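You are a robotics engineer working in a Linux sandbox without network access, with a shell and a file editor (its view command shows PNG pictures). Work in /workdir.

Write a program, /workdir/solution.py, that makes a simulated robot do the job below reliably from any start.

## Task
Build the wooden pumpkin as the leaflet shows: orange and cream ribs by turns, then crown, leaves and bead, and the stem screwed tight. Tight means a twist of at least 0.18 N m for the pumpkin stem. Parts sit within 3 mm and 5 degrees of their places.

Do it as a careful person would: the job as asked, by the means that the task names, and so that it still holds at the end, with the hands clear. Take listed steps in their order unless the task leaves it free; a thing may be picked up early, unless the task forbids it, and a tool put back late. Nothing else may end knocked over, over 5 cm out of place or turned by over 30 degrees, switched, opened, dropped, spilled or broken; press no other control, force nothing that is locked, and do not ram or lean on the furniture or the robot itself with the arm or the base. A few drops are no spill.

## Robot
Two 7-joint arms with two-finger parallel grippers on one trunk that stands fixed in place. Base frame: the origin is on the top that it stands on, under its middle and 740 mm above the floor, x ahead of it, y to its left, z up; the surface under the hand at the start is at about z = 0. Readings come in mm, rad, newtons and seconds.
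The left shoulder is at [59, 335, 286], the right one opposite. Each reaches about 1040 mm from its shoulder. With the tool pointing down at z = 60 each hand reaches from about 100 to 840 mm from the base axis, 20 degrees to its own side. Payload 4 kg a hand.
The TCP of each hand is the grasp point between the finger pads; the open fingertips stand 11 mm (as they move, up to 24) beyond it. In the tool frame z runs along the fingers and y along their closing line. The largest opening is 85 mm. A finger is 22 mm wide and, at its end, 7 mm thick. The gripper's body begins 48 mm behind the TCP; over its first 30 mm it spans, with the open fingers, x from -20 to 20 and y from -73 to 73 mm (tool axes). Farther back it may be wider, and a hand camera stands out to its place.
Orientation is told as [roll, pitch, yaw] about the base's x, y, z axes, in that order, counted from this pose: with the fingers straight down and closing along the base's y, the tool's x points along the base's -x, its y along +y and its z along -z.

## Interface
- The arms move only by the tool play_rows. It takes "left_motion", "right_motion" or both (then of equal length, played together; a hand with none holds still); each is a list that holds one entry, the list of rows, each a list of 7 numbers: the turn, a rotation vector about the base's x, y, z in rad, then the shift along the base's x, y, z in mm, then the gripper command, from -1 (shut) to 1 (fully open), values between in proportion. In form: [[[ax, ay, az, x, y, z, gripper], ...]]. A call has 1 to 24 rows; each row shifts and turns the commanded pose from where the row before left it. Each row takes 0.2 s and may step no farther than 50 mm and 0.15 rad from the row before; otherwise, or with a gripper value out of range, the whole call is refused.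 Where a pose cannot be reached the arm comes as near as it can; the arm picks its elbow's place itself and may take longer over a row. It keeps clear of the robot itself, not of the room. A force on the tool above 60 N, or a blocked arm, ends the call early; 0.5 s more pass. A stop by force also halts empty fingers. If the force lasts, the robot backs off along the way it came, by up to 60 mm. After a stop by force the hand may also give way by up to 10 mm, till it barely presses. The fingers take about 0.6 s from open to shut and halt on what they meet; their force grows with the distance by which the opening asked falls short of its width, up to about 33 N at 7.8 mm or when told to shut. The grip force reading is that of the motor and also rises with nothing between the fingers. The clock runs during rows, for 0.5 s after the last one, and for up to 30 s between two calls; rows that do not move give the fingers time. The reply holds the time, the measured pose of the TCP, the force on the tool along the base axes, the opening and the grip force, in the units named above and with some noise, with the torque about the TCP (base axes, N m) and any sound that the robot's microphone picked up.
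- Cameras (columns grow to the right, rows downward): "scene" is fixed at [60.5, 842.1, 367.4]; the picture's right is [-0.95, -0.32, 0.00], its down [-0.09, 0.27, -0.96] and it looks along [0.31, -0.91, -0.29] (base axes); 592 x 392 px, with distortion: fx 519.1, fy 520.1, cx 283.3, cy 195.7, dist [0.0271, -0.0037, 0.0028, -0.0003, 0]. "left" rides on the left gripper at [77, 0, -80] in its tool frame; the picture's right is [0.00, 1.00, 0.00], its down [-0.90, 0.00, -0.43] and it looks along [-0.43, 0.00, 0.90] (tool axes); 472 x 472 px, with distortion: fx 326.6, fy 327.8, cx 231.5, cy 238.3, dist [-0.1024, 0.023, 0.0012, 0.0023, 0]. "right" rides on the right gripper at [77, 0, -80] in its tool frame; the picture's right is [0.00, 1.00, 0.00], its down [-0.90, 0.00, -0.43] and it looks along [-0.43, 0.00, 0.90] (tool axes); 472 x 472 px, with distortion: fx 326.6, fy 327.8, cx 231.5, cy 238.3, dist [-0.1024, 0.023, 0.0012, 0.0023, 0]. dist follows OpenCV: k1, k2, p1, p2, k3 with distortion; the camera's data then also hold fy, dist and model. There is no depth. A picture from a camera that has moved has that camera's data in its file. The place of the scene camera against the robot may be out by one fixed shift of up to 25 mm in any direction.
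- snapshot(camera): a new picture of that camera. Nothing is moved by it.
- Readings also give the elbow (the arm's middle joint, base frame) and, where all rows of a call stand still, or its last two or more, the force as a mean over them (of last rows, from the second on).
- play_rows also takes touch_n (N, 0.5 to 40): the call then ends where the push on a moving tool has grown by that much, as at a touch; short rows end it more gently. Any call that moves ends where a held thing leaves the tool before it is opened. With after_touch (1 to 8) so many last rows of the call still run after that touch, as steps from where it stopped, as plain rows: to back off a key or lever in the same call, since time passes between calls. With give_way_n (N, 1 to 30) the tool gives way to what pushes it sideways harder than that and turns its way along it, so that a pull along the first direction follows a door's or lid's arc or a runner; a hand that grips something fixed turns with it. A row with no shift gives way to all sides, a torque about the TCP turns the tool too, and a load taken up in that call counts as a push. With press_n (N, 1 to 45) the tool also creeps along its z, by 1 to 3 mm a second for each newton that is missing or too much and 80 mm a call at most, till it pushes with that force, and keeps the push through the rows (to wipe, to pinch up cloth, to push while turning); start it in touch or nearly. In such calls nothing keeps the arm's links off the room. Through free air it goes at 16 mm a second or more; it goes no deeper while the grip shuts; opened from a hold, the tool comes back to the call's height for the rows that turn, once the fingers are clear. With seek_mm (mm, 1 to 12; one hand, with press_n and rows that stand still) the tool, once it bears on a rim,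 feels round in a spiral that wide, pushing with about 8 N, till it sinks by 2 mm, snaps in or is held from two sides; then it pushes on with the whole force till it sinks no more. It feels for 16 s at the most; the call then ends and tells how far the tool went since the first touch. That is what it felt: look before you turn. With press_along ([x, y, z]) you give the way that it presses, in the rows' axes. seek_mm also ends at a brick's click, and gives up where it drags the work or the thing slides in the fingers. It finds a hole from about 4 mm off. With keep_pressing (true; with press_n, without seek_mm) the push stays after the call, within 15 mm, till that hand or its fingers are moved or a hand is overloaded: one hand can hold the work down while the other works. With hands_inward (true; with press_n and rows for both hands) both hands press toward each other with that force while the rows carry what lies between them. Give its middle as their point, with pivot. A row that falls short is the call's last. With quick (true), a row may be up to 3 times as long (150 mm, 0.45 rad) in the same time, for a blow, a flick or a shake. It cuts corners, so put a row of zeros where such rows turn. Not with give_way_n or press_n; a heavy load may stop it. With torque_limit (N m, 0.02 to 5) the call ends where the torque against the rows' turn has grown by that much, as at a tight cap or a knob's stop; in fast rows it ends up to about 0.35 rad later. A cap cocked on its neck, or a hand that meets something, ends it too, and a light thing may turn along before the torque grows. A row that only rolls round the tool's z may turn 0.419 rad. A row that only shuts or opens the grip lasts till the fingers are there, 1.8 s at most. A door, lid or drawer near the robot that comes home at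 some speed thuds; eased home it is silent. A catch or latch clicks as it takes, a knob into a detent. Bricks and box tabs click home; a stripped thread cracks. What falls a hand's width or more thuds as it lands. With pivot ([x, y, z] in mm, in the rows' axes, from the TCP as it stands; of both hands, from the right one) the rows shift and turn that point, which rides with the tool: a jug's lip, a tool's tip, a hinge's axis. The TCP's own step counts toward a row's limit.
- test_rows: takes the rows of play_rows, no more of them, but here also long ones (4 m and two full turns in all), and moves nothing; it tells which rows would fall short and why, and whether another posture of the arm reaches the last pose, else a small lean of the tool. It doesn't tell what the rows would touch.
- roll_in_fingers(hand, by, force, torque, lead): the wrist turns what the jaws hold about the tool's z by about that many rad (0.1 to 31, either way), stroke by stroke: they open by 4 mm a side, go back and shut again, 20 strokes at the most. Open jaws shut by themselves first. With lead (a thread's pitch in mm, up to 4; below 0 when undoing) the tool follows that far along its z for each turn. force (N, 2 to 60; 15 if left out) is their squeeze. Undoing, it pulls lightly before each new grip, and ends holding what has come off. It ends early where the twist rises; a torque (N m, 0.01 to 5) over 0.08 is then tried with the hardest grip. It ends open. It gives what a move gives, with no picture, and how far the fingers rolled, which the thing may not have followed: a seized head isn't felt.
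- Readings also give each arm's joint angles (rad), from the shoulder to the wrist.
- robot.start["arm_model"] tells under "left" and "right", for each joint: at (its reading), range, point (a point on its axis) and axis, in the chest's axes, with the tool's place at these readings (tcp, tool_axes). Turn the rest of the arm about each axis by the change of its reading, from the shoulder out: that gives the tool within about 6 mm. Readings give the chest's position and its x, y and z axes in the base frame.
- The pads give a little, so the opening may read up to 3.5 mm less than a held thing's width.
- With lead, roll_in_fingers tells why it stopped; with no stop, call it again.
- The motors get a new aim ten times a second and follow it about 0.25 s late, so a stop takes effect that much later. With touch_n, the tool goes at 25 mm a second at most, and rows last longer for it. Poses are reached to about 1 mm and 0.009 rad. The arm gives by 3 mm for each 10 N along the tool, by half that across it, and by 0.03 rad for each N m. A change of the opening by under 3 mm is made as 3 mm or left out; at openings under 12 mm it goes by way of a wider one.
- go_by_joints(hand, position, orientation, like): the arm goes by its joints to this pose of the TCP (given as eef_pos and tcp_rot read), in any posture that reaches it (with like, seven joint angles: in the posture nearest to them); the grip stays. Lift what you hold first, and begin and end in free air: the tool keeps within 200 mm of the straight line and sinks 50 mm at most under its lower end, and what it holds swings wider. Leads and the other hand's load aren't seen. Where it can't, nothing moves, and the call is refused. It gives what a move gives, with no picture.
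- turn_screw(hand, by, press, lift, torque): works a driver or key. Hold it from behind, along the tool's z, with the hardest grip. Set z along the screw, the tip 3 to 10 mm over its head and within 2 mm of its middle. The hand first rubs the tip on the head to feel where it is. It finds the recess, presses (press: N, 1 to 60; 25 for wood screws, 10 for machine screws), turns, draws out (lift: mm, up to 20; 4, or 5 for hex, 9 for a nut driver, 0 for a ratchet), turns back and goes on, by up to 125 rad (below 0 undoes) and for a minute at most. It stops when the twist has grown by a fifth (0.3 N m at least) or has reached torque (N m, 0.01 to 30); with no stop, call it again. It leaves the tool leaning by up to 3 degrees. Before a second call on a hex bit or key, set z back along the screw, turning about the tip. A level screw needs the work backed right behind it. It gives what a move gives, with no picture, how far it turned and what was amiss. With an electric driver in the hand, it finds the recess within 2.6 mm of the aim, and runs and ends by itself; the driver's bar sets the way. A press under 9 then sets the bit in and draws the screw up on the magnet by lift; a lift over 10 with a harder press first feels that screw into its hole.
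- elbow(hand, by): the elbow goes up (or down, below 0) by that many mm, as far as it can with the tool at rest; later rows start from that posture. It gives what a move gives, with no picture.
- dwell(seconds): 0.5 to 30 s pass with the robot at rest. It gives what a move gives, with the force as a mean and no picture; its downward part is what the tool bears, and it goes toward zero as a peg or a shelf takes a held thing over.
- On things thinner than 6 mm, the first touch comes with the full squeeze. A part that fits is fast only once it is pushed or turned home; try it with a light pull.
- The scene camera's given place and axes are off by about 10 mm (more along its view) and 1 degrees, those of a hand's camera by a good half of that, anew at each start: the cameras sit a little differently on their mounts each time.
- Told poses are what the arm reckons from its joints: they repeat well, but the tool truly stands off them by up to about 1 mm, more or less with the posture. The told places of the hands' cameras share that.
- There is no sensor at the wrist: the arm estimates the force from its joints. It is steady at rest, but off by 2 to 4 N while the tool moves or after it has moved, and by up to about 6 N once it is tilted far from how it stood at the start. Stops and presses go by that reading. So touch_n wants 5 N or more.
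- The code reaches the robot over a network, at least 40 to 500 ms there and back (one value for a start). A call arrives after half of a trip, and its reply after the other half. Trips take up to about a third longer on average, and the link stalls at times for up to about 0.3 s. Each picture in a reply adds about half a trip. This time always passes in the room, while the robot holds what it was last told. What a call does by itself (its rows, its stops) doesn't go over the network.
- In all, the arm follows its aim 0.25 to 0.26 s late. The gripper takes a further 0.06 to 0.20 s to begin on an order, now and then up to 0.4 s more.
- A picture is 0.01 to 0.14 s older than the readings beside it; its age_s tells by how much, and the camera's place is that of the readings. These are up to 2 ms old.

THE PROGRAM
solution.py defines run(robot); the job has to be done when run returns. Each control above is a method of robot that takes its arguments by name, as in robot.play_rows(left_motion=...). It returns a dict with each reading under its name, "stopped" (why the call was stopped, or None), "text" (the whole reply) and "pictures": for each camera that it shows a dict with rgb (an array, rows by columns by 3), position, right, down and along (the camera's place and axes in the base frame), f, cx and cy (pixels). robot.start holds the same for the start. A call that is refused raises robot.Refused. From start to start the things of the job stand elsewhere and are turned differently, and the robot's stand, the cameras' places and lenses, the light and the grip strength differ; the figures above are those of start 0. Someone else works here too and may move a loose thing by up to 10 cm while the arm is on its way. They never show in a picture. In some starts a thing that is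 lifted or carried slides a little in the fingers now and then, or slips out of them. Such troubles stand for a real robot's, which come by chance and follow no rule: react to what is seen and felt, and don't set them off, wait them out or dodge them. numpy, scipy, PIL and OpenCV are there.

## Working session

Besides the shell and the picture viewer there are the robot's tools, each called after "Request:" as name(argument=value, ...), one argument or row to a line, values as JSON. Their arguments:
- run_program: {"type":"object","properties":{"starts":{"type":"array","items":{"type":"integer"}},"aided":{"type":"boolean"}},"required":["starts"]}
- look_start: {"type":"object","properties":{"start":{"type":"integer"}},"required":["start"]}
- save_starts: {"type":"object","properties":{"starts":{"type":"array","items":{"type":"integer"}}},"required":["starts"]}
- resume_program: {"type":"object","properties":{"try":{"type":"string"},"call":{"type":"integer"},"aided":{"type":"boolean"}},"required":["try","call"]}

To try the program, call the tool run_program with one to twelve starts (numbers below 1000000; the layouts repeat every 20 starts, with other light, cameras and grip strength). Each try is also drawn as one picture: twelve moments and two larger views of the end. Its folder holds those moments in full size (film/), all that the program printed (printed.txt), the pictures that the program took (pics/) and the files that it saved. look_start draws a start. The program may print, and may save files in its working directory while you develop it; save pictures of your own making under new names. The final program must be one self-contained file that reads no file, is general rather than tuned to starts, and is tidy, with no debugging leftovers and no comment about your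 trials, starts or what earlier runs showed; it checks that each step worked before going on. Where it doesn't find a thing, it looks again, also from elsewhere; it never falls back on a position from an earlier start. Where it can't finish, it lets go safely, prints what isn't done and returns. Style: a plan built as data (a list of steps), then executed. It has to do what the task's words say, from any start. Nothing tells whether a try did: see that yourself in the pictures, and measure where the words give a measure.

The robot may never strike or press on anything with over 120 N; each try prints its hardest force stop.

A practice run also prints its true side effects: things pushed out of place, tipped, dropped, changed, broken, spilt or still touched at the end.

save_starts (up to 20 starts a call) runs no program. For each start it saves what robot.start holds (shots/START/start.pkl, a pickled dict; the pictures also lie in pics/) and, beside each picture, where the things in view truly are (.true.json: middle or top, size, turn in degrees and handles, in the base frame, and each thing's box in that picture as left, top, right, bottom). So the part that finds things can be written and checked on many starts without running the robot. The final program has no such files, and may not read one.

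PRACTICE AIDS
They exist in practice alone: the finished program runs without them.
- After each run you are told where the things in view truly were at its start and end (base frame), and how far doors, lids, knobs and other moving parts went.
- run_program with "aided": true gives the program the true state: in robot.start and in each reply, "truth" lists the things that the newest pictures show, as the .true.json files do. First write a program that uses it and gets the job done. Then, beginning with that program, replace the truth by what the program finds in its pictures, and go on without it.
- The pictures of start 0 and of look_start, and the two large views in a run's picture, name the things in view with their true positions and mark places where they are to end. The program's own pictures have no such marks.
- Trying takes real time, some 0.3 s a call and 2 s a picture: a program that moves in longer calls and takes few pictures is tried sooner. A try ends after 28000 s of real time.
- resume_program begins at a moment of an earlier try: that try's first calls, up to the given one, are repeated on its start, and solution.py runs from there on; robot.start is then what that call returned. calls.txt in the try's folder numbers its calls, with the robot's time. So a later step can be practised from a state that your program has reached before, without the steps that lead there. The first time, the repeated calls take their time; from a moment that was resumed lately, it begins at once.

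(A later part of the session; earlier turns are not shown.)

```bash
cd /workdir; cat src/a_geometry.py src/b_kit.py src/c_vision.py
```

```text
"""Builds the wooden pumpkin: ribs by turns, then crown, leaves, bead and the stem screwed tight.

All lengths are in mm, all poses are 4 x 4 matrices in the robot's base frame.
"""
import itertools
from collections import namedtuple
from contextlib import suppress
from copy import copy
from functools import lru_cache, partial

import cv2
import numpy as np
from numpy import radians
from numpy.linalg import inv, norm
from scipy.interpolate import CubicSpline
from scipy.ndimage import gaussian_filter1d
from scipy.optimize import least_squares
from scipy.sparse.csgraph import dijkstra
from scipy.spatial.transform import Rotation


class Failed(Exception):
    """Something that was tried did not work."""


class Lost(Failed):
    """A thing is not where it was thought to be."""

    def __init__(self, thing):
        super().__init__(f"the {thing.name} is not where it was")
        self.thing = thing


# ------------------------------------------------------------------ geometry

def shift(x=0.0, y=0.0, z=0.0):
    pose = np.eye(4)
    pose[:3, 3] = x, y, z
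    return pose


def turn(x=0.0, y=0.0, z=0.0):
    """The pose that a rotation vector stands for."""
    pose = np.eye(4)
    pose[:3, :3] = cv2.Rodrigues(np.array([x, y, z], float))[0]
    return pose


def nudge(change):
    """A shift and a rotation vector, six numbers, as a pose."""
    return shift(*change[:3]) @ turn(*change[3:])


def flat(x, y, yaw, z=0.0):
    return shift(x, y, z) @ turn(z=yaw)


def yaw_of(pose):
    return np.arctan2(pose[1, 0], pose[0, 0])


def turn_between(start, end):
    """The rotation vector, in base axes, that leads from one pose to the other."""
    return Rotation.from_matrix(end[:3, :3] @ start[:3, :3].T).as_rotvec()


def apart(first, second):
    """How far two poses differ, a turn counting as the way of a point 100 mm out."""
    return norm((first - second)[:3, 3]) + 100 * norm(first[:3, :3] - second[:3, :3]) / np.sqrt(2)


def carry(pose, points):
    """The points as they lie after a pose, or after each of a stack of poses."""
    points = np.asarray(points, float)
    if pose.ndim == 2:
        return points @ pose[:3, :3].T + pose[:3, 3]
    return points @ pose[:, :3, :3].transpose(0, 2, 1) + pose[:, None, :3, 3]


def unit(vectors):
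    return vectors / np.maximum(norm(vectors, axis=-1, keepdims=True), 1e-9)


def wrap(angle):
    return (angle + np.pi) % (2 * np.pi) - np.pi


def circle(radius, corners=48):
    angles = np.arange(corners) * 2 * np.pi / corners
    return radius * np.column_stack([np.cos(angles), np.sin(angles)])


def oblong(x0, x1, y0, y1):
    return np.array([[x0, y0], [x1, y0], [x1, y1], [x0, y1]], float)


def anticlockwise(outline):
    outline = np.asarray(outline, float)
    return outline if cv2.contourArea(outline.astype(np.float32), True) > 0 else outline[::-1]


# Points on edges, each with its direction, the normals of the two faces that meet there,
# and whether it lies on the rim of a (dark) hole.
Edges = namedtuple("Edges", "point along face other_face rim")


def edge_points(starts, ends, face, other_face, rim=False, spacing=2.5):
    counts = np.maximum(1, np.round(norm(ends - starts, axis=1) / spacing)).astype(int)
    edge = np.repeat(np.arange(len(starts)), counts)
    part = np.concatenate([(np.arange(n) + 0.5) / n for n in counts])[:, None]
    return Edges(starts[edge] + part * (ends - starts)[edge], unit(ends - starts)[edge],
                 face[edge], other_face[edge], np.full(len(edge), rim))


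def join_edges(several):
    return Edges(*(np.concatenate(column) for column in zip(*several)))


class Solid:
    """An outline drawn out along z. The levels are heights or pairs of height and scale."""

    def __init__(self, outline, levels, holes=(), frame=np.eye(4)):
        self.outline = anticlockwise(outline)
        self.heights, self.scales = np.array([(z, 1.0) if np.isscalar(z) else z for z in levels], float).T
        self.holes = [anticlockwise(hole) for hole in holes]
        self.frame, self.inverse = frame, inv(frame)
        self.low = np.append(self.outline.min(0), self.heights[0])
        self.high = np.append(self.outline.max(0), self.heights[-1])
        self.cell = max(0.25, (self.high - self.low)[:2].max() / 300)
        self.corner = self.low[:2] - 20 * self.cell
        inside = np.zeros(((self.high - self.low)[1::-1] / self.cell).astype(int) + 41, np.uint8)
        cv2.fillPoly(inside, [np.round((self.outline - self.corner) / self.cell).astype(np.int32)], 1)
        self.field = self.cell * (cv2.distanceTransform(1 - inside, cv2.DIST_L2, 5)
                                  - cv2.distanceTransform(inside, cv2.DIST_L2, 5) + inside)

    def moved(self, pose):
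        solid = copy(self)
        solid.frame, solid.inverse = pose @ self.frame, inv(pose @ self.frame)
        return solid

    def distance(self, local):
        """Signed distance of points given in the solid's own frame."""
        z = local[..., 2]
        scale = np.interp(z, self.heights, self.scales)
        cells = (local[..., :2] / scale[..., None] - self.corner) / self.cell
        held = np.clip(cells, 0, np.array(self.field.shape[::-1]) - 1)
        index = np.round(held).astype(int)
        across = scale * (self.field[index[..., 1], index[..., 0]] + self.cell * norm(cells - held, axis=-1))
        beyond = np.maximum(self.heights[0] - z, z - self.heights[-1])
        return np.where((across > 0) & (beyond > 0), np.hypot(across, beyond), np.maximum(across, beyond))

    def blocks(self, points, eye, margin):
        """Which of the points the solid hides from the eye (both in the solid's own frame)."""
        way = eye - points
        way = np.where(np.abs(way) < 1e-6, 1e-6, way)
        room = max(margin, 0.0)
        first, last = (self.low - room - points) / way, (self.high + room - points) / way
        enter = np.maximum(np.minimum(first, last).max(1), 0)
        leave = np.minimum(np.maximum(first, last).min(1), 1)
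        hidden = leave > enter
        steps = enter[hidden, None] + (leave - enter)[hidden, None] * np.linspace(0.02, 0.98, 24)
        rays = points[hidden, None] + steps[..., None] * way[hidden, None]
        hidden[hidden] = self.distance(rays).min(1) < margin
        return hidden

    def edges(self):
        rings = np.array([np.column_stack([self.outline * scale, np.full(len(self.outline), z)])
                          for z, scale in zip(self.heights, self.scales)])
        ahead = np.roll(rings, -1, axis=1)
        sides = unit(np.cross((ahead - rings)[:-1], rings[1:] - rings[:-1]))
        up = np.broadcast_to([0.0, 0.0, 1.0], rings[0].shape)
        faces = [-up, *sides, up]
        found = [edge_points(rings[k], ahead[k], faces[k], faces[k + 1]) for k in range(len(rings))]
        found += [edge_points(rings[k], rings[k + 1], sides[k], np.roll(sides[k], 1, axis=0), spacing=1.5)
                  for k in range(len(sides))]
        for hole in self.holes:
            ring = np.column_stack([hole, np.full(len(hole), self.heights[-1])])
            ahead = np.roll(ring, -1, axis=0)
            up = np.broadcast_to([0.0, 0.0, 1.0], ring.shape)
            found.append(edge_points(ring, ahead, up, unit(np.cross(up, ahead - ring)), True, 2.0))
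        point, along, face, other_face, rim = join_edges(found)
        axes = self.frame[:3, :3].T
        return Edges(carry(self.frame, point), along @ axes, face @ axes, other_face @ axes, rim)


def block(x0, x1, y0, y1, z0, z1, **more):
    return Solid(oblong(x0, x1, y0, y1), [z0, z1], **more)


class Shape:
    """A rigid thing made of solids, with a thinned-out set of points on it for clearance checks."""

    def __init__(self, *solids, spacing=8.0):
        self.solids = solids
        self.edges = join_edges([solid.edges() for solid in solids])
        outer = self.edges.point[~self.edges.rim]
        self.points = outer[np.unique(np.round(outer / spacing), axis=0, return_index=True)[1]]
        self.low, self.high = outer.min(0), outer.max(0)
        self.middle = (self.low + self.high) / 2

    def distance(self, pose, points, within=60.0):
        """Distance of the points from the thing at this pose, exact up to the given size."""
        local = carry(inv(pose), points)
        result = norm(np.maximum(0, np.maximum(self.low - local, local - self.high)), axis=-1)
        near = result < within
        if near.any():
            result[near] = np.min([solid.distance(carry(solid.inverse, local[near])) for solid in self.solids], 0)
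        return result

    def hides(self, pose, points, eye, margin):
        hidden = np.zeros(len(points), bool)
        for solid in self.solids:
            into = solid.inverse @ inv(pose)
            hidden |= solid.blocks(carry(into, points), carry(into, eye), margin)
        return hidden


# ------------------------------------------------------------------ the shapes of the kit and of the hand

def curve(knots, count):
    knots = np.array(knots, float)
    run = np.append(0, np.cumsum(norm(np.diff(knots, axis=0), axis=1)))
    return CubicSpline(run, knots)(np.linspace(0, run[-1], count))


def slots(inner, outer, width):
    return [oblong(inner, outer, -width / 2, width / 2) @ turn(z=k * SLOT_ANGLE)[:2, :2].T for k in range(10)]


def leaf(blade):
    """A leaf: a round eye with the hole at the origin, and the blade along x."""
    blade = curve(blade, 22)
    angles = np.linspace(1, -1, 30) * (np.pi - np.arctan2(blade[0, 1], blade[0, 0]))
    eye = norm(blade[0]) * np.column_stack([-np.cos(angles), np.sin(angles)])
    outline = np.vstack([blade[:0:-1], eye, blade[1:-1] * [1, -1]])
    return Shape(Solid(outline, [0, 8], [circle(HOLE, 16)]), spacing=5)


SLOT_ANGLE = np.pi / 5
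HOLE = 4.3
ROD_TOP = 184.0
UPRIGHT = turn(x=np.pi / 2)
BASE = Shape(Solid(circle(70, 120), [0, 8]), Solid(circle(68, 120), [8, 24], slots(42.7, 57.3, 6.6)),
             Solid(circle(11, 24), [24, 108]),
             Solid(circle(36, 60), [108, 120], slots(18.7, 31.3, 6.6)),
             Solid(circle(4, 16), [120, ROD_TOP]))

# A rib's frame is that of the base when the rib sits in the slots on the x axis.
RIB_OUTLINE = np.vstack([
    [(40, 24), (43.1, 24), (43.1, 16.7), (44.4, 15.3), (55.8, 15.3), (57.1, 16.7), (57.1, 24)],
    curve([(59.2, 24), (72.8, 32.9), (85.2, 46.5), (93.8, 63.4), (98.1, 85.6), (95.1, 107.8), (84.5, 128.2),
           (69.4, 140.8), (53.3, 143.3), (43.5, 140.8), (36.7, 134)], 50),
    [(16.4, 134), (16.4, 120.2), (19.2, 120.2), (19.2, 114.7), (20.5, 113.4), (29.8, 113.4), (31.1, 114.7), (31.1, 120.2)],
    curve([(47.6, 120.3), (57.6, 121), (67.6, 114.5), (75, 103.1), (78.4, 85.4), (75.1, 65.9), (66.3, 51.3),
           (53.6, 41.7), (40, 39.3)], 40)])
RIB = Shape(Solid(RIB_OUTLINE, [-3, 3], frame=UPRIGHT), spacing=6)
RIB_TABS = np.array([[25.1, 0, 113.4], [50.1, 0, 15.3]])
TAB_LENGTH = 8.7

RACK_SEATS = [shift(0, 42 * k, -9.7) for k in range(-2, 3)]
RACK = Shape(block(3.3, 74.5, -105.3, 105.3, 0, 14), block(3.3, 15, -105.3, 105.3, 14, 97),
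             block(3.3, 34.5, -105.3, 105.3, 97, 110), block(29, 51, -127, 127, 0, 4))
FULL_RACK = Shape(*RACK.solids[:3], *(RIB.solids[0].moved(seat) for seat in RACK_SEATS))

CROWN = Shape(Solid(circle(33.1, 72), [0, 12], [circle(HOLE, 16)]), spacing=5)
LARGE_LEAF = leaf([(7.7, 10.5), (14.2, 15.6), (20.8, 18.7), (28.4, 20), (37.9, 18.9), (47.4, 15), (56.8, 9.2), (66.6, 0)])
SMALL_LEAF = leaf([(8.4, 10.1), (14.2, 13.4), (22.7, 15.1), (32.2, 13.1), (41.7, 8), (50.5, 0)])
BEAD = Shape(Solid(circle(14, 36), [(0, 0.9), (3.5, 0.975), (7, 1), (10.5, 0.975), (14, 0.9)], [circle(HOLE, 16)]), spacing=5)
STEM = Shape(Solid(circle(16.1, 6), [(0, 1), (24.5, 0.753), (42.2, 0.78), (45.1, 0.65)]), spacing=5)

# The leaflet on its stand: the origin is the middle of its front edge, and x points to its back.
LEAFLET_SIZE = (420.0, 150.0, 268.0)
LEAFLET = Shape(Solid([(0, 0), (195, 0), (195, 6), (150, 6), (155, 268), (145, 268)], [-212, 212], frame=UPRIGHT))

TRUNK = Shape(Solid(circle(49, 16), [0, 55]), block(-32, 32, -32, 32, 55, 88), block(-112, 72, -26, 26, 85, 106),
              Solid(circle(18, 12), [0, 700], frame=shift(2, 0, 100) @ turn(y=-0.235)),
              block(-190, 30, -120, 120, 780, 1050))


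def fingertip(width):
    """How far the fingertips stand beyond the TCP at this opening."""
    return np.sqrt(57.15 ** 2 - (width / 2 - 5.7) ** 2) - 32.8


@lru_cache(maxsize=None)
def finger_shape(width):
    tip, gap = fingertip(width), width / 2
    knuckle = (64 + 0.14 * width, -66 - 0.35 * width)
    solids = [block(-20, 20, -43, 43, -105, -48)]
    for side in (turn(), turn(z=np.pi)):
        across = side @ turn(z=np.pi / 2) @ UPRIGHT
        solids += [Solid([(-11, tip - 38), (11, tip - 38), (11, tip - 3), (8, tip), (-8, tip), (-11, tip - 3)],
                         [gap, gap + 7.2], frame=side @ UPRIGHT),
                   block(-8, 8, gap + 7, gap + 14, tip - 42, tip - 6, frame=side),
                   Solid([(gap + 1, tip - 42), (gap + 28, tip - 42), (gap + 34, tip - 52), knuckle, (30, -90),
                          (max(1, 0.3 * gap), -60)], [-19, 19], frame=across)]
    return Shape(*solids)


@lru_cache(maxsize=None)
def hand_shape(width):
    return Shape(*finger_shape(width).solids, Solid(circle(39, 12), [-200, -105]), block(-57, -30, -19, 19, -125, -86),
                 block(35, 84, -45, 45, -170, -138), block(62, 102, -15, 15, -119, -85), spacing=7)

# ------------------------------------------------------------------ pictures and edge fitting

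class View:
    """One picture, with the camera's pose as told and the mounting error found for that camera."""

    def __init__(self, picture, mounting=np.eye(4), hiding=()):
        self.rgb = picture["rgb"].astype(np.float32)
        self.told = np.eye(4)
        axes = np.column_stack([picture[name] for name in ("right", "down", "along")])
        self.told[:3, :3] = Rotation.from_matrix(axes).as_matrix()
        self.told[:3, 3] = picture["position"]
        self.pose = self.told @ mounting
        self.focal = np.array([picture["f"], picture.get("fy", picture["f"])])
        self.centre = np.array([picture["cx"], picture["cy"]])
        self.dist = picture.get("dist", np.zeros(5))
        self.size = np.array(self.rgb.shape[1::-1])
        self.hiding = list(hiding)
        self.smooth = cv2.GaussianBlur(self.rgb, (0, 0), 0.7)

    def pixels(self, points, pose=None):
        """Where points of the base frame show; those out of sight land far outside the picture."""
        pose = self.pose if pose is None else pose
        local = (points - pose[:3, 3]) @ pose[:3, :3]
        depth = np.maximum(local[..., 2], 1e-3)
        x, y = np.clip(local[..., 0] / depth, -1.3, 1.3), np.clip(local[..., 1] / depth, -1.3, 1.3)
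        k1, k2, p1, p2, k3 = self.dist
        r2 = x * x + y * y
        gain = 1 + r2 * (k1 + r2 * (k2 + r2 * k3))
        bent = np.stack([x * gain + 2 * p1 * x * y + p2 * (r2 + 2 * x * x),
                         y * gain + 2 * p2 * x * y + p1 * (r2 + 2 * y * y)], -1)
        return np.where(local[..., 2:] > 1, self.centre + self.focal * bent, -1000.0)

    def shows(self, pixels, border=0.0):
        return ((pixels >= border) & (pixels <= self.size - 1 - border)).all(-1)

    def sample(self, image, pixels):
        """The image's values at an array (rows, columns, 2) of pixel places."""
        return cv2.remap(image, pixels.astype(np.float32), None, cv2.INTER_LINEAR, borderMode=cv2.BORDER_REPLICATE)


def visible_edges(view, shape, pose, others):
    """The shape's outline and hole rims in this view: points (own frame), outward pixel normals, rim flags."""
    edges, eye = shape.edges, view.pose[:3, 3]
    sight = unit(carry(inv(pose), eye) - edges.point)
    facing, other_facing = (sight * edges.face).sum(1), (sight * edges.other_face).sum(1)
    keep = np.where(edges.rim, facing > 0.3, (facing > 0) != (other_facing > 0))
    point, along, face, other_face, rim = (column[keep] for column in edges)
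    placed = carry(pose, point)
    pixels = view.pixels(placed)
    keep = view.shows(pixels, 8) & ~shape.hides(pose, placed, eye, -0.6)
    lifted = placed + 3.0 * unit(eye - placed)
    for other, other_pose in [*others, *view.hiding]:
        keep[keep] = ~other.hides(other_pose, lifted[keep], eye, 1.5)
    tangent = view.pixels(carry(pose, point + 0.5 * along)) - pixels
    keep &= norm(tangent, axis=1) > 0.25 * 0.5 * view.focal[0] / norm(eye - placed, axis=1)
    normal = unit(tangent[:, ::-1] * [1, -1])
    outward = np.where(rim[:, None], other_face, unit(face + other_face))
    normal *= np.sign(((view.pixels(carry(pose, point + 0.5 * outward)) - pixels) * normal).sum(1))[:, None]
    return point[keep], normal[keep], rim[keep]


def edge_strength(step, rim):
    """How well a colour step (outside less inside) stands for an edge: holes must be the darker side."""
    light = step.mean(-1)
    return np.where(rim, np.maximum(-light, 0), np.sqrt(0.35 * light ** 2 + ((step - light[..., None]) ** 2).sum(-1)))


def best_pose(view, shape, poses, others, blur=1.5):
    """Of poses that lie close together, the one whose outline meets the most edges in the picture."""
    point, normal, rim = visible_edges(view, shape, poses[len(poses) // 2], others)
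    if len(point) < 12:
        return poses[len(poses) // 2]
    some = slice(None, None, max(1, len(point) // 300))
    point, normal, rim = point[some], normal[some], rim[some]
    image = cv2.GaussianBlur(view.rgb, (0, 0), blur)
    pixels = view.pixels(carry(poses, point))
    step = view.sample(image, pixels + blur * normal) - view.sample(image, pixels - blur * normal)
    strength = edge_strength(step, rim)
    return poses[(strength / (strength + 10)).sum(1).argmax()]


Matches = namedtuple("Matches", "point pixel normal weight reach tried")


def match_edges(view, shape, pose, others, within):
    """For each visible edge point, the picture's nearest strong edge within so many mm (or two pixels) across it."""
    point, normal, rim = visible_edges(view, shape, pose, others)
    if not len(point):
        return Matches(point, normal, normal, np.zeros(0), np.zeros(0), 0)
    placed = carry(pose, point)
    pixels = view.pixels(placed)
    reach = np.clip(within * view.focal[0] / norm(placed - view.pose[:3, 3], axis=1), 2, 14)[:, None]
    offsets = np.arange(-reach.max() - 1.5, reach.max() + 1.51, 0.25)
    lines = pixels[:, None] + offsets[:, None] * normal[:, None]
    aside = normal[:, None, ::-1] * [0.8, -0.8]
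    profile = sum(view.sample(view.smooth, lines + k * aside) for k in (-1, 0, 1)) / 3
    strength = edge_strength(4 * gaussian_filter1d(profile, 2.0, axis=1, order=1, mode="nearest"), rim[:, None])
    peaks = (strength >= np.roll(strength, 1, 1)) & (strength > np.roll(strength, -1, 1)) & (np.abs(offsets) <= reach)
    best = (peaks * strength * np.exp(-0.7 * (offsets / reach) ** 2)).argmax(1).clip(1, len(offsets) - 2)
    rows = np.arange(len(point))
    before, top, after = (strength[rows, best + k] for k in (-1, 0, 1))
    offset = offsets[best] + 0.125 * (before - after) / np.minimum(before - 2 * top + after, -1e-6)
    found = peaks[rows, best] & (top > 2.0)
    weight = top / (top + 5.0)
    return Matches(point[found], (pixels + offset[:, None] * normal)[found], normal[found],
                   weight[found], reach[found, 0], len(point))


def misfit(view, pose, matches, camera=None):
    """Pixel distances between the matched edges and the model at this pose."""
    return ((view.pixels(carry(pose, matches.point), camera) - matches.pixel) * matches.normal).sum(1)


Fit = namedtuple("Fit", "pose share count")


def fit_pose(views, shape, pose, spread, others=(), axes=None, stages=(3.0, 2.0, 1.0, 0.0)):
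    """Moves a shape till its edges meet those in the pictures.

    spread gives the expected error along and about the axes (the base's, through the shape's middle,
    unless a frame is given); zero keeps that freedom fixed. The result tells which share of the
    visible edge was found, and at how many points.
    """
    spread = np.asarray(spread, float)
    free = spread > 0
    axes = shift(*carry(pose, shape.middle)) if axes is None else axes
    start = inv(axes) @ pose

    def posed(amounts):
        change = np.zeros(6)
        change[free] = amounts * spread[free]
        return axes @ nudge(change) @ start

    def errors(amounts):
        moved = posed(amounts)
        return np.concatenate([4.0 * found.weight / found.reach * misfit(view, moved, found) for view, found in matched]
                              + [np.repeat(amounts, 9) / 3])

    amounts = np.zeros(free.sum())
    for within in stages:
        matched = [(view, match_edges(view, shape, posed(amounts), others, within)) for view in views]
        if free.any():
            amounts = least_squares(errors, amounts, loss="cauchy", max_nfev=25).x
    pose = posed(amounts)
    close = sum(int((np.abs(misfit(view, pose, found)) < 1.2).sum()) for view, found in matched)
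    return Fit(pose, close / max(1, sum(found.tried for _, found in matched)), close)
```

```bash
cd /workdir; cat src/e_arm.py src/f_grasps.py src/g_hand.py
```

```text
# ------------------------------------------------------------------ arms, obstacles and free ways

class Arm:
    """The kinematics of one arm. Postures are planned with the elbow straight above the arm's line."""

    def __init__(self, model, chest):
        rest, points, axes = chest.copy(), [], []
        for angle, point, axis in zip(model["at"], np.array(model["point"]), unit(np.array(model["axis"]))):
            points.append(carry(rest, point))
            axes.append(rest[:3, :3] @ axis)
            rest = rest @ shift(*point) @ turn(*(-angle * axis)) @ shift(*-point)
        self.shoulder = np.append(points[0][:2], points[1][2])
        self.lengths = np.diff([points[1][2], points[3][2], points[5][2], carry(rest, model["tcp"])[2]])
        self.signs = np.sign(np.sum(axes, axis=1))
        self.tool_turn = np.eye(4)
        self.tool_turn[:3, :3] = Rotation.from_matrix(rest[:3, :3] @ np.transpose(model["tool_axes"])).as_matrix()
        self.low, self.high = np.sort(np.array(model["range"]) * self.signs[:, None], axis=1).T
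        self.low[3], self.low[5] = 0.3, 0.2

    def forward(self, joints):
        """Tool poses, elbows and wrists for a stack of postures."""
        upper = Rotation.from_euler("ZYZ", joints[:, :3])
        lower = upper * Rotation.from_euler("YZ", joints[:, 3:5])
        hand = lower * Rotation.from_euler("YZ", joints[:, 5:])
        elbow = self.shoulder + upper.apply([0, 0, self.lengths[0]])
        wrist = elbow + lower.apply([0, 0, self.lengths[1]])
        poses = np.tile(np.eye(4), (len(joints), 1, 1))
        poses[:, :3, :3] = hand.as_matrix()
        poses[:, :3, 3] = wrist + hand.apply([0, 0, self.lengths[2]])
        return poses @ self.tool_turn, elbow, wrist

    def inverse(self, poses):
        """Postures for a stack of tool poses, and how many rad each keeps from the joints' ends."""
        upper, lower, hand = self.lengths
        reach = poses[:, :3, 3] - hand * poses[:, :3, 2] - self.shoulder
        cosine = ((reach ** 2).sum(1) - upper ** 2 - lower ** 2) / (2 * upper * lower)
        bend = np.arccos(np.clip(cosine, -1, 1))
        heading = np.arctan2(reach[:, 1], reach[:, 0])
        lean = (np.arctan2(norm(reach[:, :2], axis=1), reach[:, 2])
                - np.arctan2(lower * np.sin(bend), upper + lower * np.cos(bend)))
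        forearm = Rotation.from_euler("ZY", np.column_stack([heading, lean + bend])).as_matrix()
        rest = forearm.transpose(0, 2, 1) @ poses[:, :3, :3] @ self.tool_turn[:3, :3].T
        joints = np.column_stack([heading, lean, 0 * lean, bend, np.arctan2(rest[:, 1, 2], rest[:, 0, 2]),
                                  np.arccos(np.clip(rest[:, 2, 2], -1, 1)), np.arctan2(rest[:, 2, 1], -rest[:, 2, 0])])
        return joints, self.slack(joints)

    def slack(self, joints):
        return (np.minimum(joints - self.low, self.high - joints) - [0.2, 0, 0, 0, 0.3, 0.02, 0.15]).min(-1)

    def links(self, joints):
        """Tool poses, and the middles of balls (LINK_RADII) that cover the arm from the shoulder on."""
        poses, elbow, wrist = self.forward(joints)
        flange = poses[:, :3, 3] - 200 * poses[:, :3, 2]
        spans = [(self.shoulder, elbow, 8), (elbow, wrist, 6), (wrist, flange, 3)]
        return poses, np.stack([a + (b - a) * k / n for a, b, n in spans for k in range(1, n + 1)], 1)


LINK_RADII = np.array([52.0] * 7 + [60.0] + [50.0] * 5 + [52.0] + [42.0] * 3)
NO_POINTS = np.zeros((0, 3))

# What is around an arm: shapes with their poses, and the links of the other arm.
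Around = namedtuple("Around", "shapes links")


class Thing:
    """Something on the bench. Its place is its pose on its support: the bench (None), a thing or a hand."""

    def __init__(self, name, shape, colour, grasps=(), restings=(np.eye(4),)):
        self.name, self.shape, self.colour, self.grasps, self.restings = name, shape, colour, grasps, restings
        self.place = self.support = None

    def put(self, place, support=None):
        self.place, self.support = place, support

    @property
    def pose(self):
        if self.place is None or self.support is None:
            return self.place
        return None if self.support.pose is None else self.support.pose @ self.place

    @property
    def middle(self):
        return carry(self.pose, self.shape.middle)


class Room:
    """What the arms must keep clear of."""

    def __init__(self, arms, things):
        self.things = things
        self.fixed = [(TRUNK, np.eye(4))] + [(Shape(Solid(circle(49, 16), [0, arm.shoulder[2] + 50])),
                                              shift(*arm.shoulder[:2])) for arm in arms]
        self.wall = None

    def on(self, support):
        return [thing for thing in self.things if thing.support is support]

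    def placed(self, without=()):
        """Shapes and poses of the things that stand at a known place."""
        return [(thing.shape, thing.pose) for thing in self.things if thing.pose is not None
                and thing not in without and (thing.support is None or thing.support in self.things)]

    def whole(self, thing):
        """The shape of a thing together with all that sits on it."""
        if not self.on(thing):
            return thing.shape
        return Shape(*thing.shape.solids,
                     *(solid.moved(part.place) for part in self.on(thing) for solid in part.shape.solids))

    def distance(self, points, obstacles, within):
        """Distance of points from the obstacles and the wall."""
        result = np.full(points.shape[:-1], 1e3) if self.wall is None else self.wall[3] - points @ self.wall[:3]
        low, high = points.reshape(-1, 3).min(0), points.reshape(-1, 3).max(0)
        for shape, pose in obstacles:
            middle = carry(pose, shape.middle)
            if norm(middle - np.clip(middle, low, high)) < norm(shape.high - shape.middle) + within:
                result = np.minimum(result, shape.distance(pose, points, within))
        return result

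    def clearance(self, arm, joints, width, around, load=NO_POINTS):
        """The room round arm, hand and the load's points in each of these postures; big parts must leave more."""
        poses, links = arm.links(joints)
        hand = hand_shape(round(width)).points
        spare = np.append(np.interp(-hand[:, 2], [0, 45, 110], [0, 3, 8]), np.zeros(len(load)))
        points = carry(poses, np.vstack([hand, load]))
        strayed = np.stack([carry(turn(z=lag), links[:, 7] - arm.shoulder) for lag in (-0.7, 0.7)], 1) + arm.shoulder
        rooms = [points[..., 2] + 8 - 2 * spare,
                 self.distance(points, around.shapes, 40) - spare,
                 self.distance(points, self.fixed, 40) - 6,
                 norm(points[:, ::5, None] - links[:, None, :6], axis=-1) - LINK_RADII[0] - 5,
                 np.minimum(self.distance(links, around.shapes, 100), links[..., 2]) - LINK_RADII - 12,
                 self.distance(links[:, 3:], self.fixed, 100) - LINK_RADII[3:] - 10,
                 self.distance(strayed, [], 100) - LINK_RADII[7],
                 norm(points[:, ::5, None] - around.links, axis=-1) - LINK_RADII - 22,
                 norm(links[:, :, None] - around.links, axis=-1) - LINK_RADII - LINK_RADII[:, None] - 25]
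        return np.min([room.reshape(len(joints), -1).min(1) for room in rooms], 0)


def joint_way(start, end):
    """How far it is between postures, each joint counting by how much it swings the hand."""
    return norm((end - start) * [1.5, 1.5, 1, 1.2, 1, 1, 0.4], axis=-1)


def joint_line(start, end, step=0.06):
    return np.linspace(start, end, 2 + int(joint_way(start, end) / step))


def pose_line(corners, step=12.0):
    """Poses along straight lines through these corner poses."""
    poses = [corners[0]]
    for start, end in zip(corners, corners[1:]):
        rotation, way = turn_between(start, end), end[:3, 3] - start[:3, 3]
        count = 1 + int(max(norm(way) / step, norm(rotation) / 0.08))
        for part in np.arange(1, count + 1) / count:
            pose = turn(*(part * rotation)) @ start
            pose[:3, 3] = start[:3, 3] + part * way
            poses.append(pose)
    return np.array(poses)


def stopovers(arm, start, goal):
    """Postures that a way may lead through: above, behind and beside both ends, and scattered high between them."""
    poses, _, wrists = arm.forward(np.array([start, goal]))
    raised = np.array([shift(*(pull * (arm.shoulder - wrist)[:2]), up) @ pose @ shift(z=-back)
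                       for pose, wrist in zip(poses, wrists) for pull in (0.0, 0.15, -0.15)
                       for up, back in ((70, 0), (0, 70), (150, 0), (70, 90), (260, 0))])
    beside = np.array([shift(*way, 35) @ pose for pose in poses for way in circle(55, 6)])
    joints, slack = arm.inverse(np.vstack([raised, beside]))
    chance = np.random.default_rng(0).uniform(size=(60, 7))
    scattered = start + (goal - start) * chance[:, :1]
    scattered[:, 0] += 1.4 * (chance[:, 1] - 0.5)
    scattered[:, 1] = chance[:, 2] * 0.9 - 0.3
    scattered[:, 3] = 1.1 + 0.9 * chance[:, 3] - 0.8 * scattered[:, 1]
    scattered[:, 4] *= chance[:, 4]
    scattered[:, 5] = np.minimum(np.pi - scattered[:, 1] - scattered[:, 3], 1.9)
    scattered[:, 6] = start[6] + (goal - start)[6] * chance[:, 6]
    return np.vstack([joints[slack > 0], scattered[arm.slack(scattered) > 0]])


def free_way(arm, start, goal, clearance, margin):
    """Corner postures of a clear way between two postures, or None. Near its ends it may have less room."""
    corners = np.vstack([start, goal, stopovers(arm, start, goal)])
    first, last = clearance(corners[:2]) - 1.5

    def clear(joints):
        needed = np.minimum(first + 25 * joint_way(start, joints), last + 25 * joint_way(goal, joints))
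        return clearance(joints) > np.minimum(needed, margin)

    @lru_cache(maxsize=None)
    def passable(one, other):
        line = joint_line(corners[one], corners[other])
        return all(clear(line[k::4]).all() for k in (2, 0, 1, 3) if k < len(line))

    if passable(0, 1):
        return corners[:2]
    corners = corners[clear(corners)]
    lengths = joint_way(corners[:, None], corners) + 0.3
    for _ in range(400):
        before, route = dijkstra(lengths, indices=1, return_predecessors=True)[1], [0]
        if before[0] < 0:
            break
        while route[-1] != 1:
            route.append(before[route[-1]])
        blocked = next((leg for leg in zip(route, route[1:]) if not passable(*leg)), None)
        if blocked is None:
            return corners[route]
        lengths[blocked] = lengths[blocked[::-1]] = np.inf
    return None


# ------------------------------------------------------------------ ways to hold each part

# A grasp: the tool's pose in the part's frame, the opening before and the width in the grip, a cost,
# and whether a part that is held like this can be fitted to the pumpkin.
Grasp = namedtuple("Grasp", "pose opening width cost fits")
DOWN = np.diag([-1.0, 1.0, -1.0, 1.0])
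FLIPS = (np.eye(4), turn(z=np.pi))
LEANS = (0, 10, -10, 20, -20, 30, -30, 40, -40)

# How a rib and the stem lie on the bench.
RIB_LYING = [shift(z=3) @ turn(x=side * np.pi / 2) @ shift(-68, 0, -80) for side in (1, -1)]
STEM_LYING = shift(z=13) @ turn(y=radians(94)) @ shift(z=-22.5)


def edge_grasp(pose, x, y, heading, width, lean, flip, cost=0.0, fits=True):
    """Takes a thing that lies at this pose by its edges, around the point x, y, fingertips just off the top."""
    lean = radians(lean)
    corner = shift(x, y, 1.0) @ turn(z=heading) @ shift(x=-np.clip(12 * lean, -2, 2)) @ turn(y=lean)
    tool = corner @ shift(x=-np.clip(40 * lean, -8.5, 8.5)) @ DOWN @ shift(z=-fingertip(width)) @ flip
    return Grasp(inv(pose) @ tool, min(85, width + 20), width, cost + (lean / 0.3) ** 2, fits)


def rib_grasps():
    """By the faces at the top of the arch, leaning in the rib's plane; or across the band, as it lies flat."""
    grasps = [Grasp(shift(68, 0, 126) @ turn(y=radians(lean)) @ DOWN @ shift(z=-12) @ flip, 20, 6,
                    (lean / 20) ** 2 + 1.5 * (flip is FLIPS[0]), True)
              for lean in (0, 10, -10, 20, -20, 30, 40) for flip in FLIPS]
    for pose in RIB_LYING:
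        for x, z, slope in ((88.2, 85.5, 90), (84.4, 64.6, 70), (75.7, 48.9, 51), (63.2, 37.3, 35)):
            along = pose[:3, :3] @ [np.cos(radians(slope)), 0, np.sin(radians(slope))]
            grasps += [edge_grasp(pose, *carry(pose, (x, 0, z))[:2], np.arctan2(along[1], along[0]), 21, lean, flip, 1, False)
                       for lean in LEANS[:7] for flip in FLIPS]
    return grasps


def disc_grasps(width):
    return [edge_grasp(np.eye(4), 0, 0, radians(heading), width, lean, FLIPS[0])
            for heading in range(0, 360, 12) for lean in LEANS]


def leaf_grasps(shape):
    """Across the eye, where the rod can't tip it; or, only to move it, across the blade or end to end."""
    outline = shape.solids[0].outline
    widest = outline[outline[:, 1].argmax()]
    holds = [(-2 * np.cos(heading), heading, 26, abs(heading), True) for heading in radians([0, 12, -12])]
    holds += [(widest[0] - 2, 0, 2 * widest[1], 0.0, False)]
    holds += [(shape.middle[0], np.pi / 2, np.ptp(outline[:, 0]), 2.0, False)] * int(np.ptp(outline[:, 0]) < 70)
    return [edge_grasp(np.eye(4), x, 0, heading, width, lean, flip, cost, fits)
            for x, heading, width, cost, fits in holds for lean in LEANS for flip in FLIPS]


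def stem_grasps():
    """Along its axis, to screw it on; or from the side, leaning far enough to stand it up."""
    grasps = [Grasp(flat(0, 0, radians(heading), 24) @ DOWN @ shift(z=-fingertip(22)), 42, 22, 0.0, True)
              for heading in range(0, 360, 60)]
    return grasps + [edge_grasp(STEM_LYING, 10 - 0.17 * lean, 0, 0, 26, lean, flip, abs(lean) / 15 - (lean / 17) ** 2, False)
                     for lean in (*LEANS, 45, 50, 55, 60) for flip in FLIPS]


def rod_grasps():
    """By the smooth part of the rod."""
    return [Grasp(flat(0, 0, radians(heading), 155) @ turn(y=radians(lean)) @ DOWN @ shift(z=-8), 32, 8, (lean / 20) ** 2, False)
            for heading in range(0, 360, 30) for lean in (0, 20, -20)]


# ------------------------------------------------------------------ driving one hand

class Hand:
    """One arm with its gripper and its camera. The aim is the pose that the arm was last told to take."""

    def __init__(self, robot, side):
        self.robot, self.side = robot, side
        self.arm = Arm(robot.start["arm_model"][side], shift(*robot.start["chest position"]))
        self.note(robot.start)
        self.aim, self.opening, self.load, self.grasp = self.pose, self.width, None, None
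        self.camera = inv(self.pose) @ View(robot.start["pictures"][side]).told
        self.mounting, self.calibrated, self.rest = np.eye(4), False, None

    def note(self, reply):
        reading = {key.partition("_")[2]: value for key, value in reply.items() if key.startswith(self.side)}
        self.pose = shift(*reading["eef_pos"])
        self.pose[:3, :3] = Rotation.from_euler("xyz", reading["tcp_rot"]).as_matrix() @ DOWN[:3, :3]
        self.width, self.joints, self.elbow = reading["width"], reading["joint angles"], np.array(reading["elbow"])
        self.force, self.moment = np.array(reading["wrist_force"]), np.array(reading["moment"])
        self.reply = reply
        return reply["stopped"]

    @property
    def posture(self):
        return self.arm.inverse(self.pose[None])[0][0]

    def rows(self, poses):
        command = float(np.clip(self.opening / 42.5 - 1, -1, 1))
        return [[*turn_between(start, end).tolist(), *(end - start)[:3, 3].tolist(), command]
                for start, end in zip([self.aim, *poses], poses)]

    def play(self, poses, **options):
        """Goes through these poses, one a row. Tells why it stopped early, if it did."""
        for first in range(0, len(poses), 24):
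            some = poses[first:first + 24]
            stopped = self.note(self.robot.play_rows(**{self.side + "_motion": [self.rows(some)]}, **options))
            if stopped:
                line = pose_line([self.aim, *some], 0.2)
                nearest = min(line, key=lambda pose: apart(pose, self.pose))
                self.aim = nearest if apart(nearest, self.pose) < 3 else self.pose
                return stopped
            self.aim = some[-1] if apart(some[-1], self.pose) < 8 else self.pose
        return None

    def move(self, *corners, step=20.0, **options):
        return self.play(pose_line([self.aim, *corners], step)[1:], **options)

    def glide(self, *corners, **options):
        """A move that is meant to meet nothing."""
        if stopped := self.move(*corners, **options):
            raise Failed(stopped)

    def grip(self, opening):
        self.opening = opening
        self.play([self.aim])

    def follow(self, way):
        """Goes along straight lines in joint space through these postures."""
        poses = []
        for start, end in zip(way, way[1:]):
            line = self.arm.forward(joint_line(start, end, 0.008))[0]
            rows = np.cumsum([0] + [max(norm((b - a)[:3, 3]) / 40, norm(turn_between(a, b)) / 0.125)
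                                    for a, b in zip(line, line[1:])])
            marks = np.linspace(0, rows[-1], 2 + int(rows[-1]))
            poses += [line[np.abs(rows - mark).argmin()] for mark in marks]
        return self.play(poses)

    @property
    def twisted(self):
        """Whether the arm has strayed from the kind of posture that the plans reckon with."""
        return abs(self.joints[2]) > 1.4 or norm(self.arm.forward(self.posture[None])[1][0] - self.elbow) > 170

    def swing_to(self, pose):
        """Goes to a pose high in free air by the joints, ending with the elbow up."""
        angles = Rotation.from_matrix(pose[:3, :3] @ DOWN[:3, :3]).as_euler("xyz")
        like = self.arm.inverse(pose[None])[0][0] * self.arm.signs
        self.note(self.robot.go_by_joints(hand=self.side, position=pose[:3, 3].tolist(),
                                          orientation=angles.tolist(), like=like.tolist()))
        self.aim = pose if apart(pose, self.pose) < 5 else self.pose

    def wait(self, seconds=0.5):
        self.note(self.robot.dwell(seconds=seconds))

    def look(self):
        self.wait()
        picture = self.robot.snapshot(camera=self.side)["pictures"][self.side]
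        return View(picture, self.mounting, [(finger_shape(round(self.width)), self.pose)])
```

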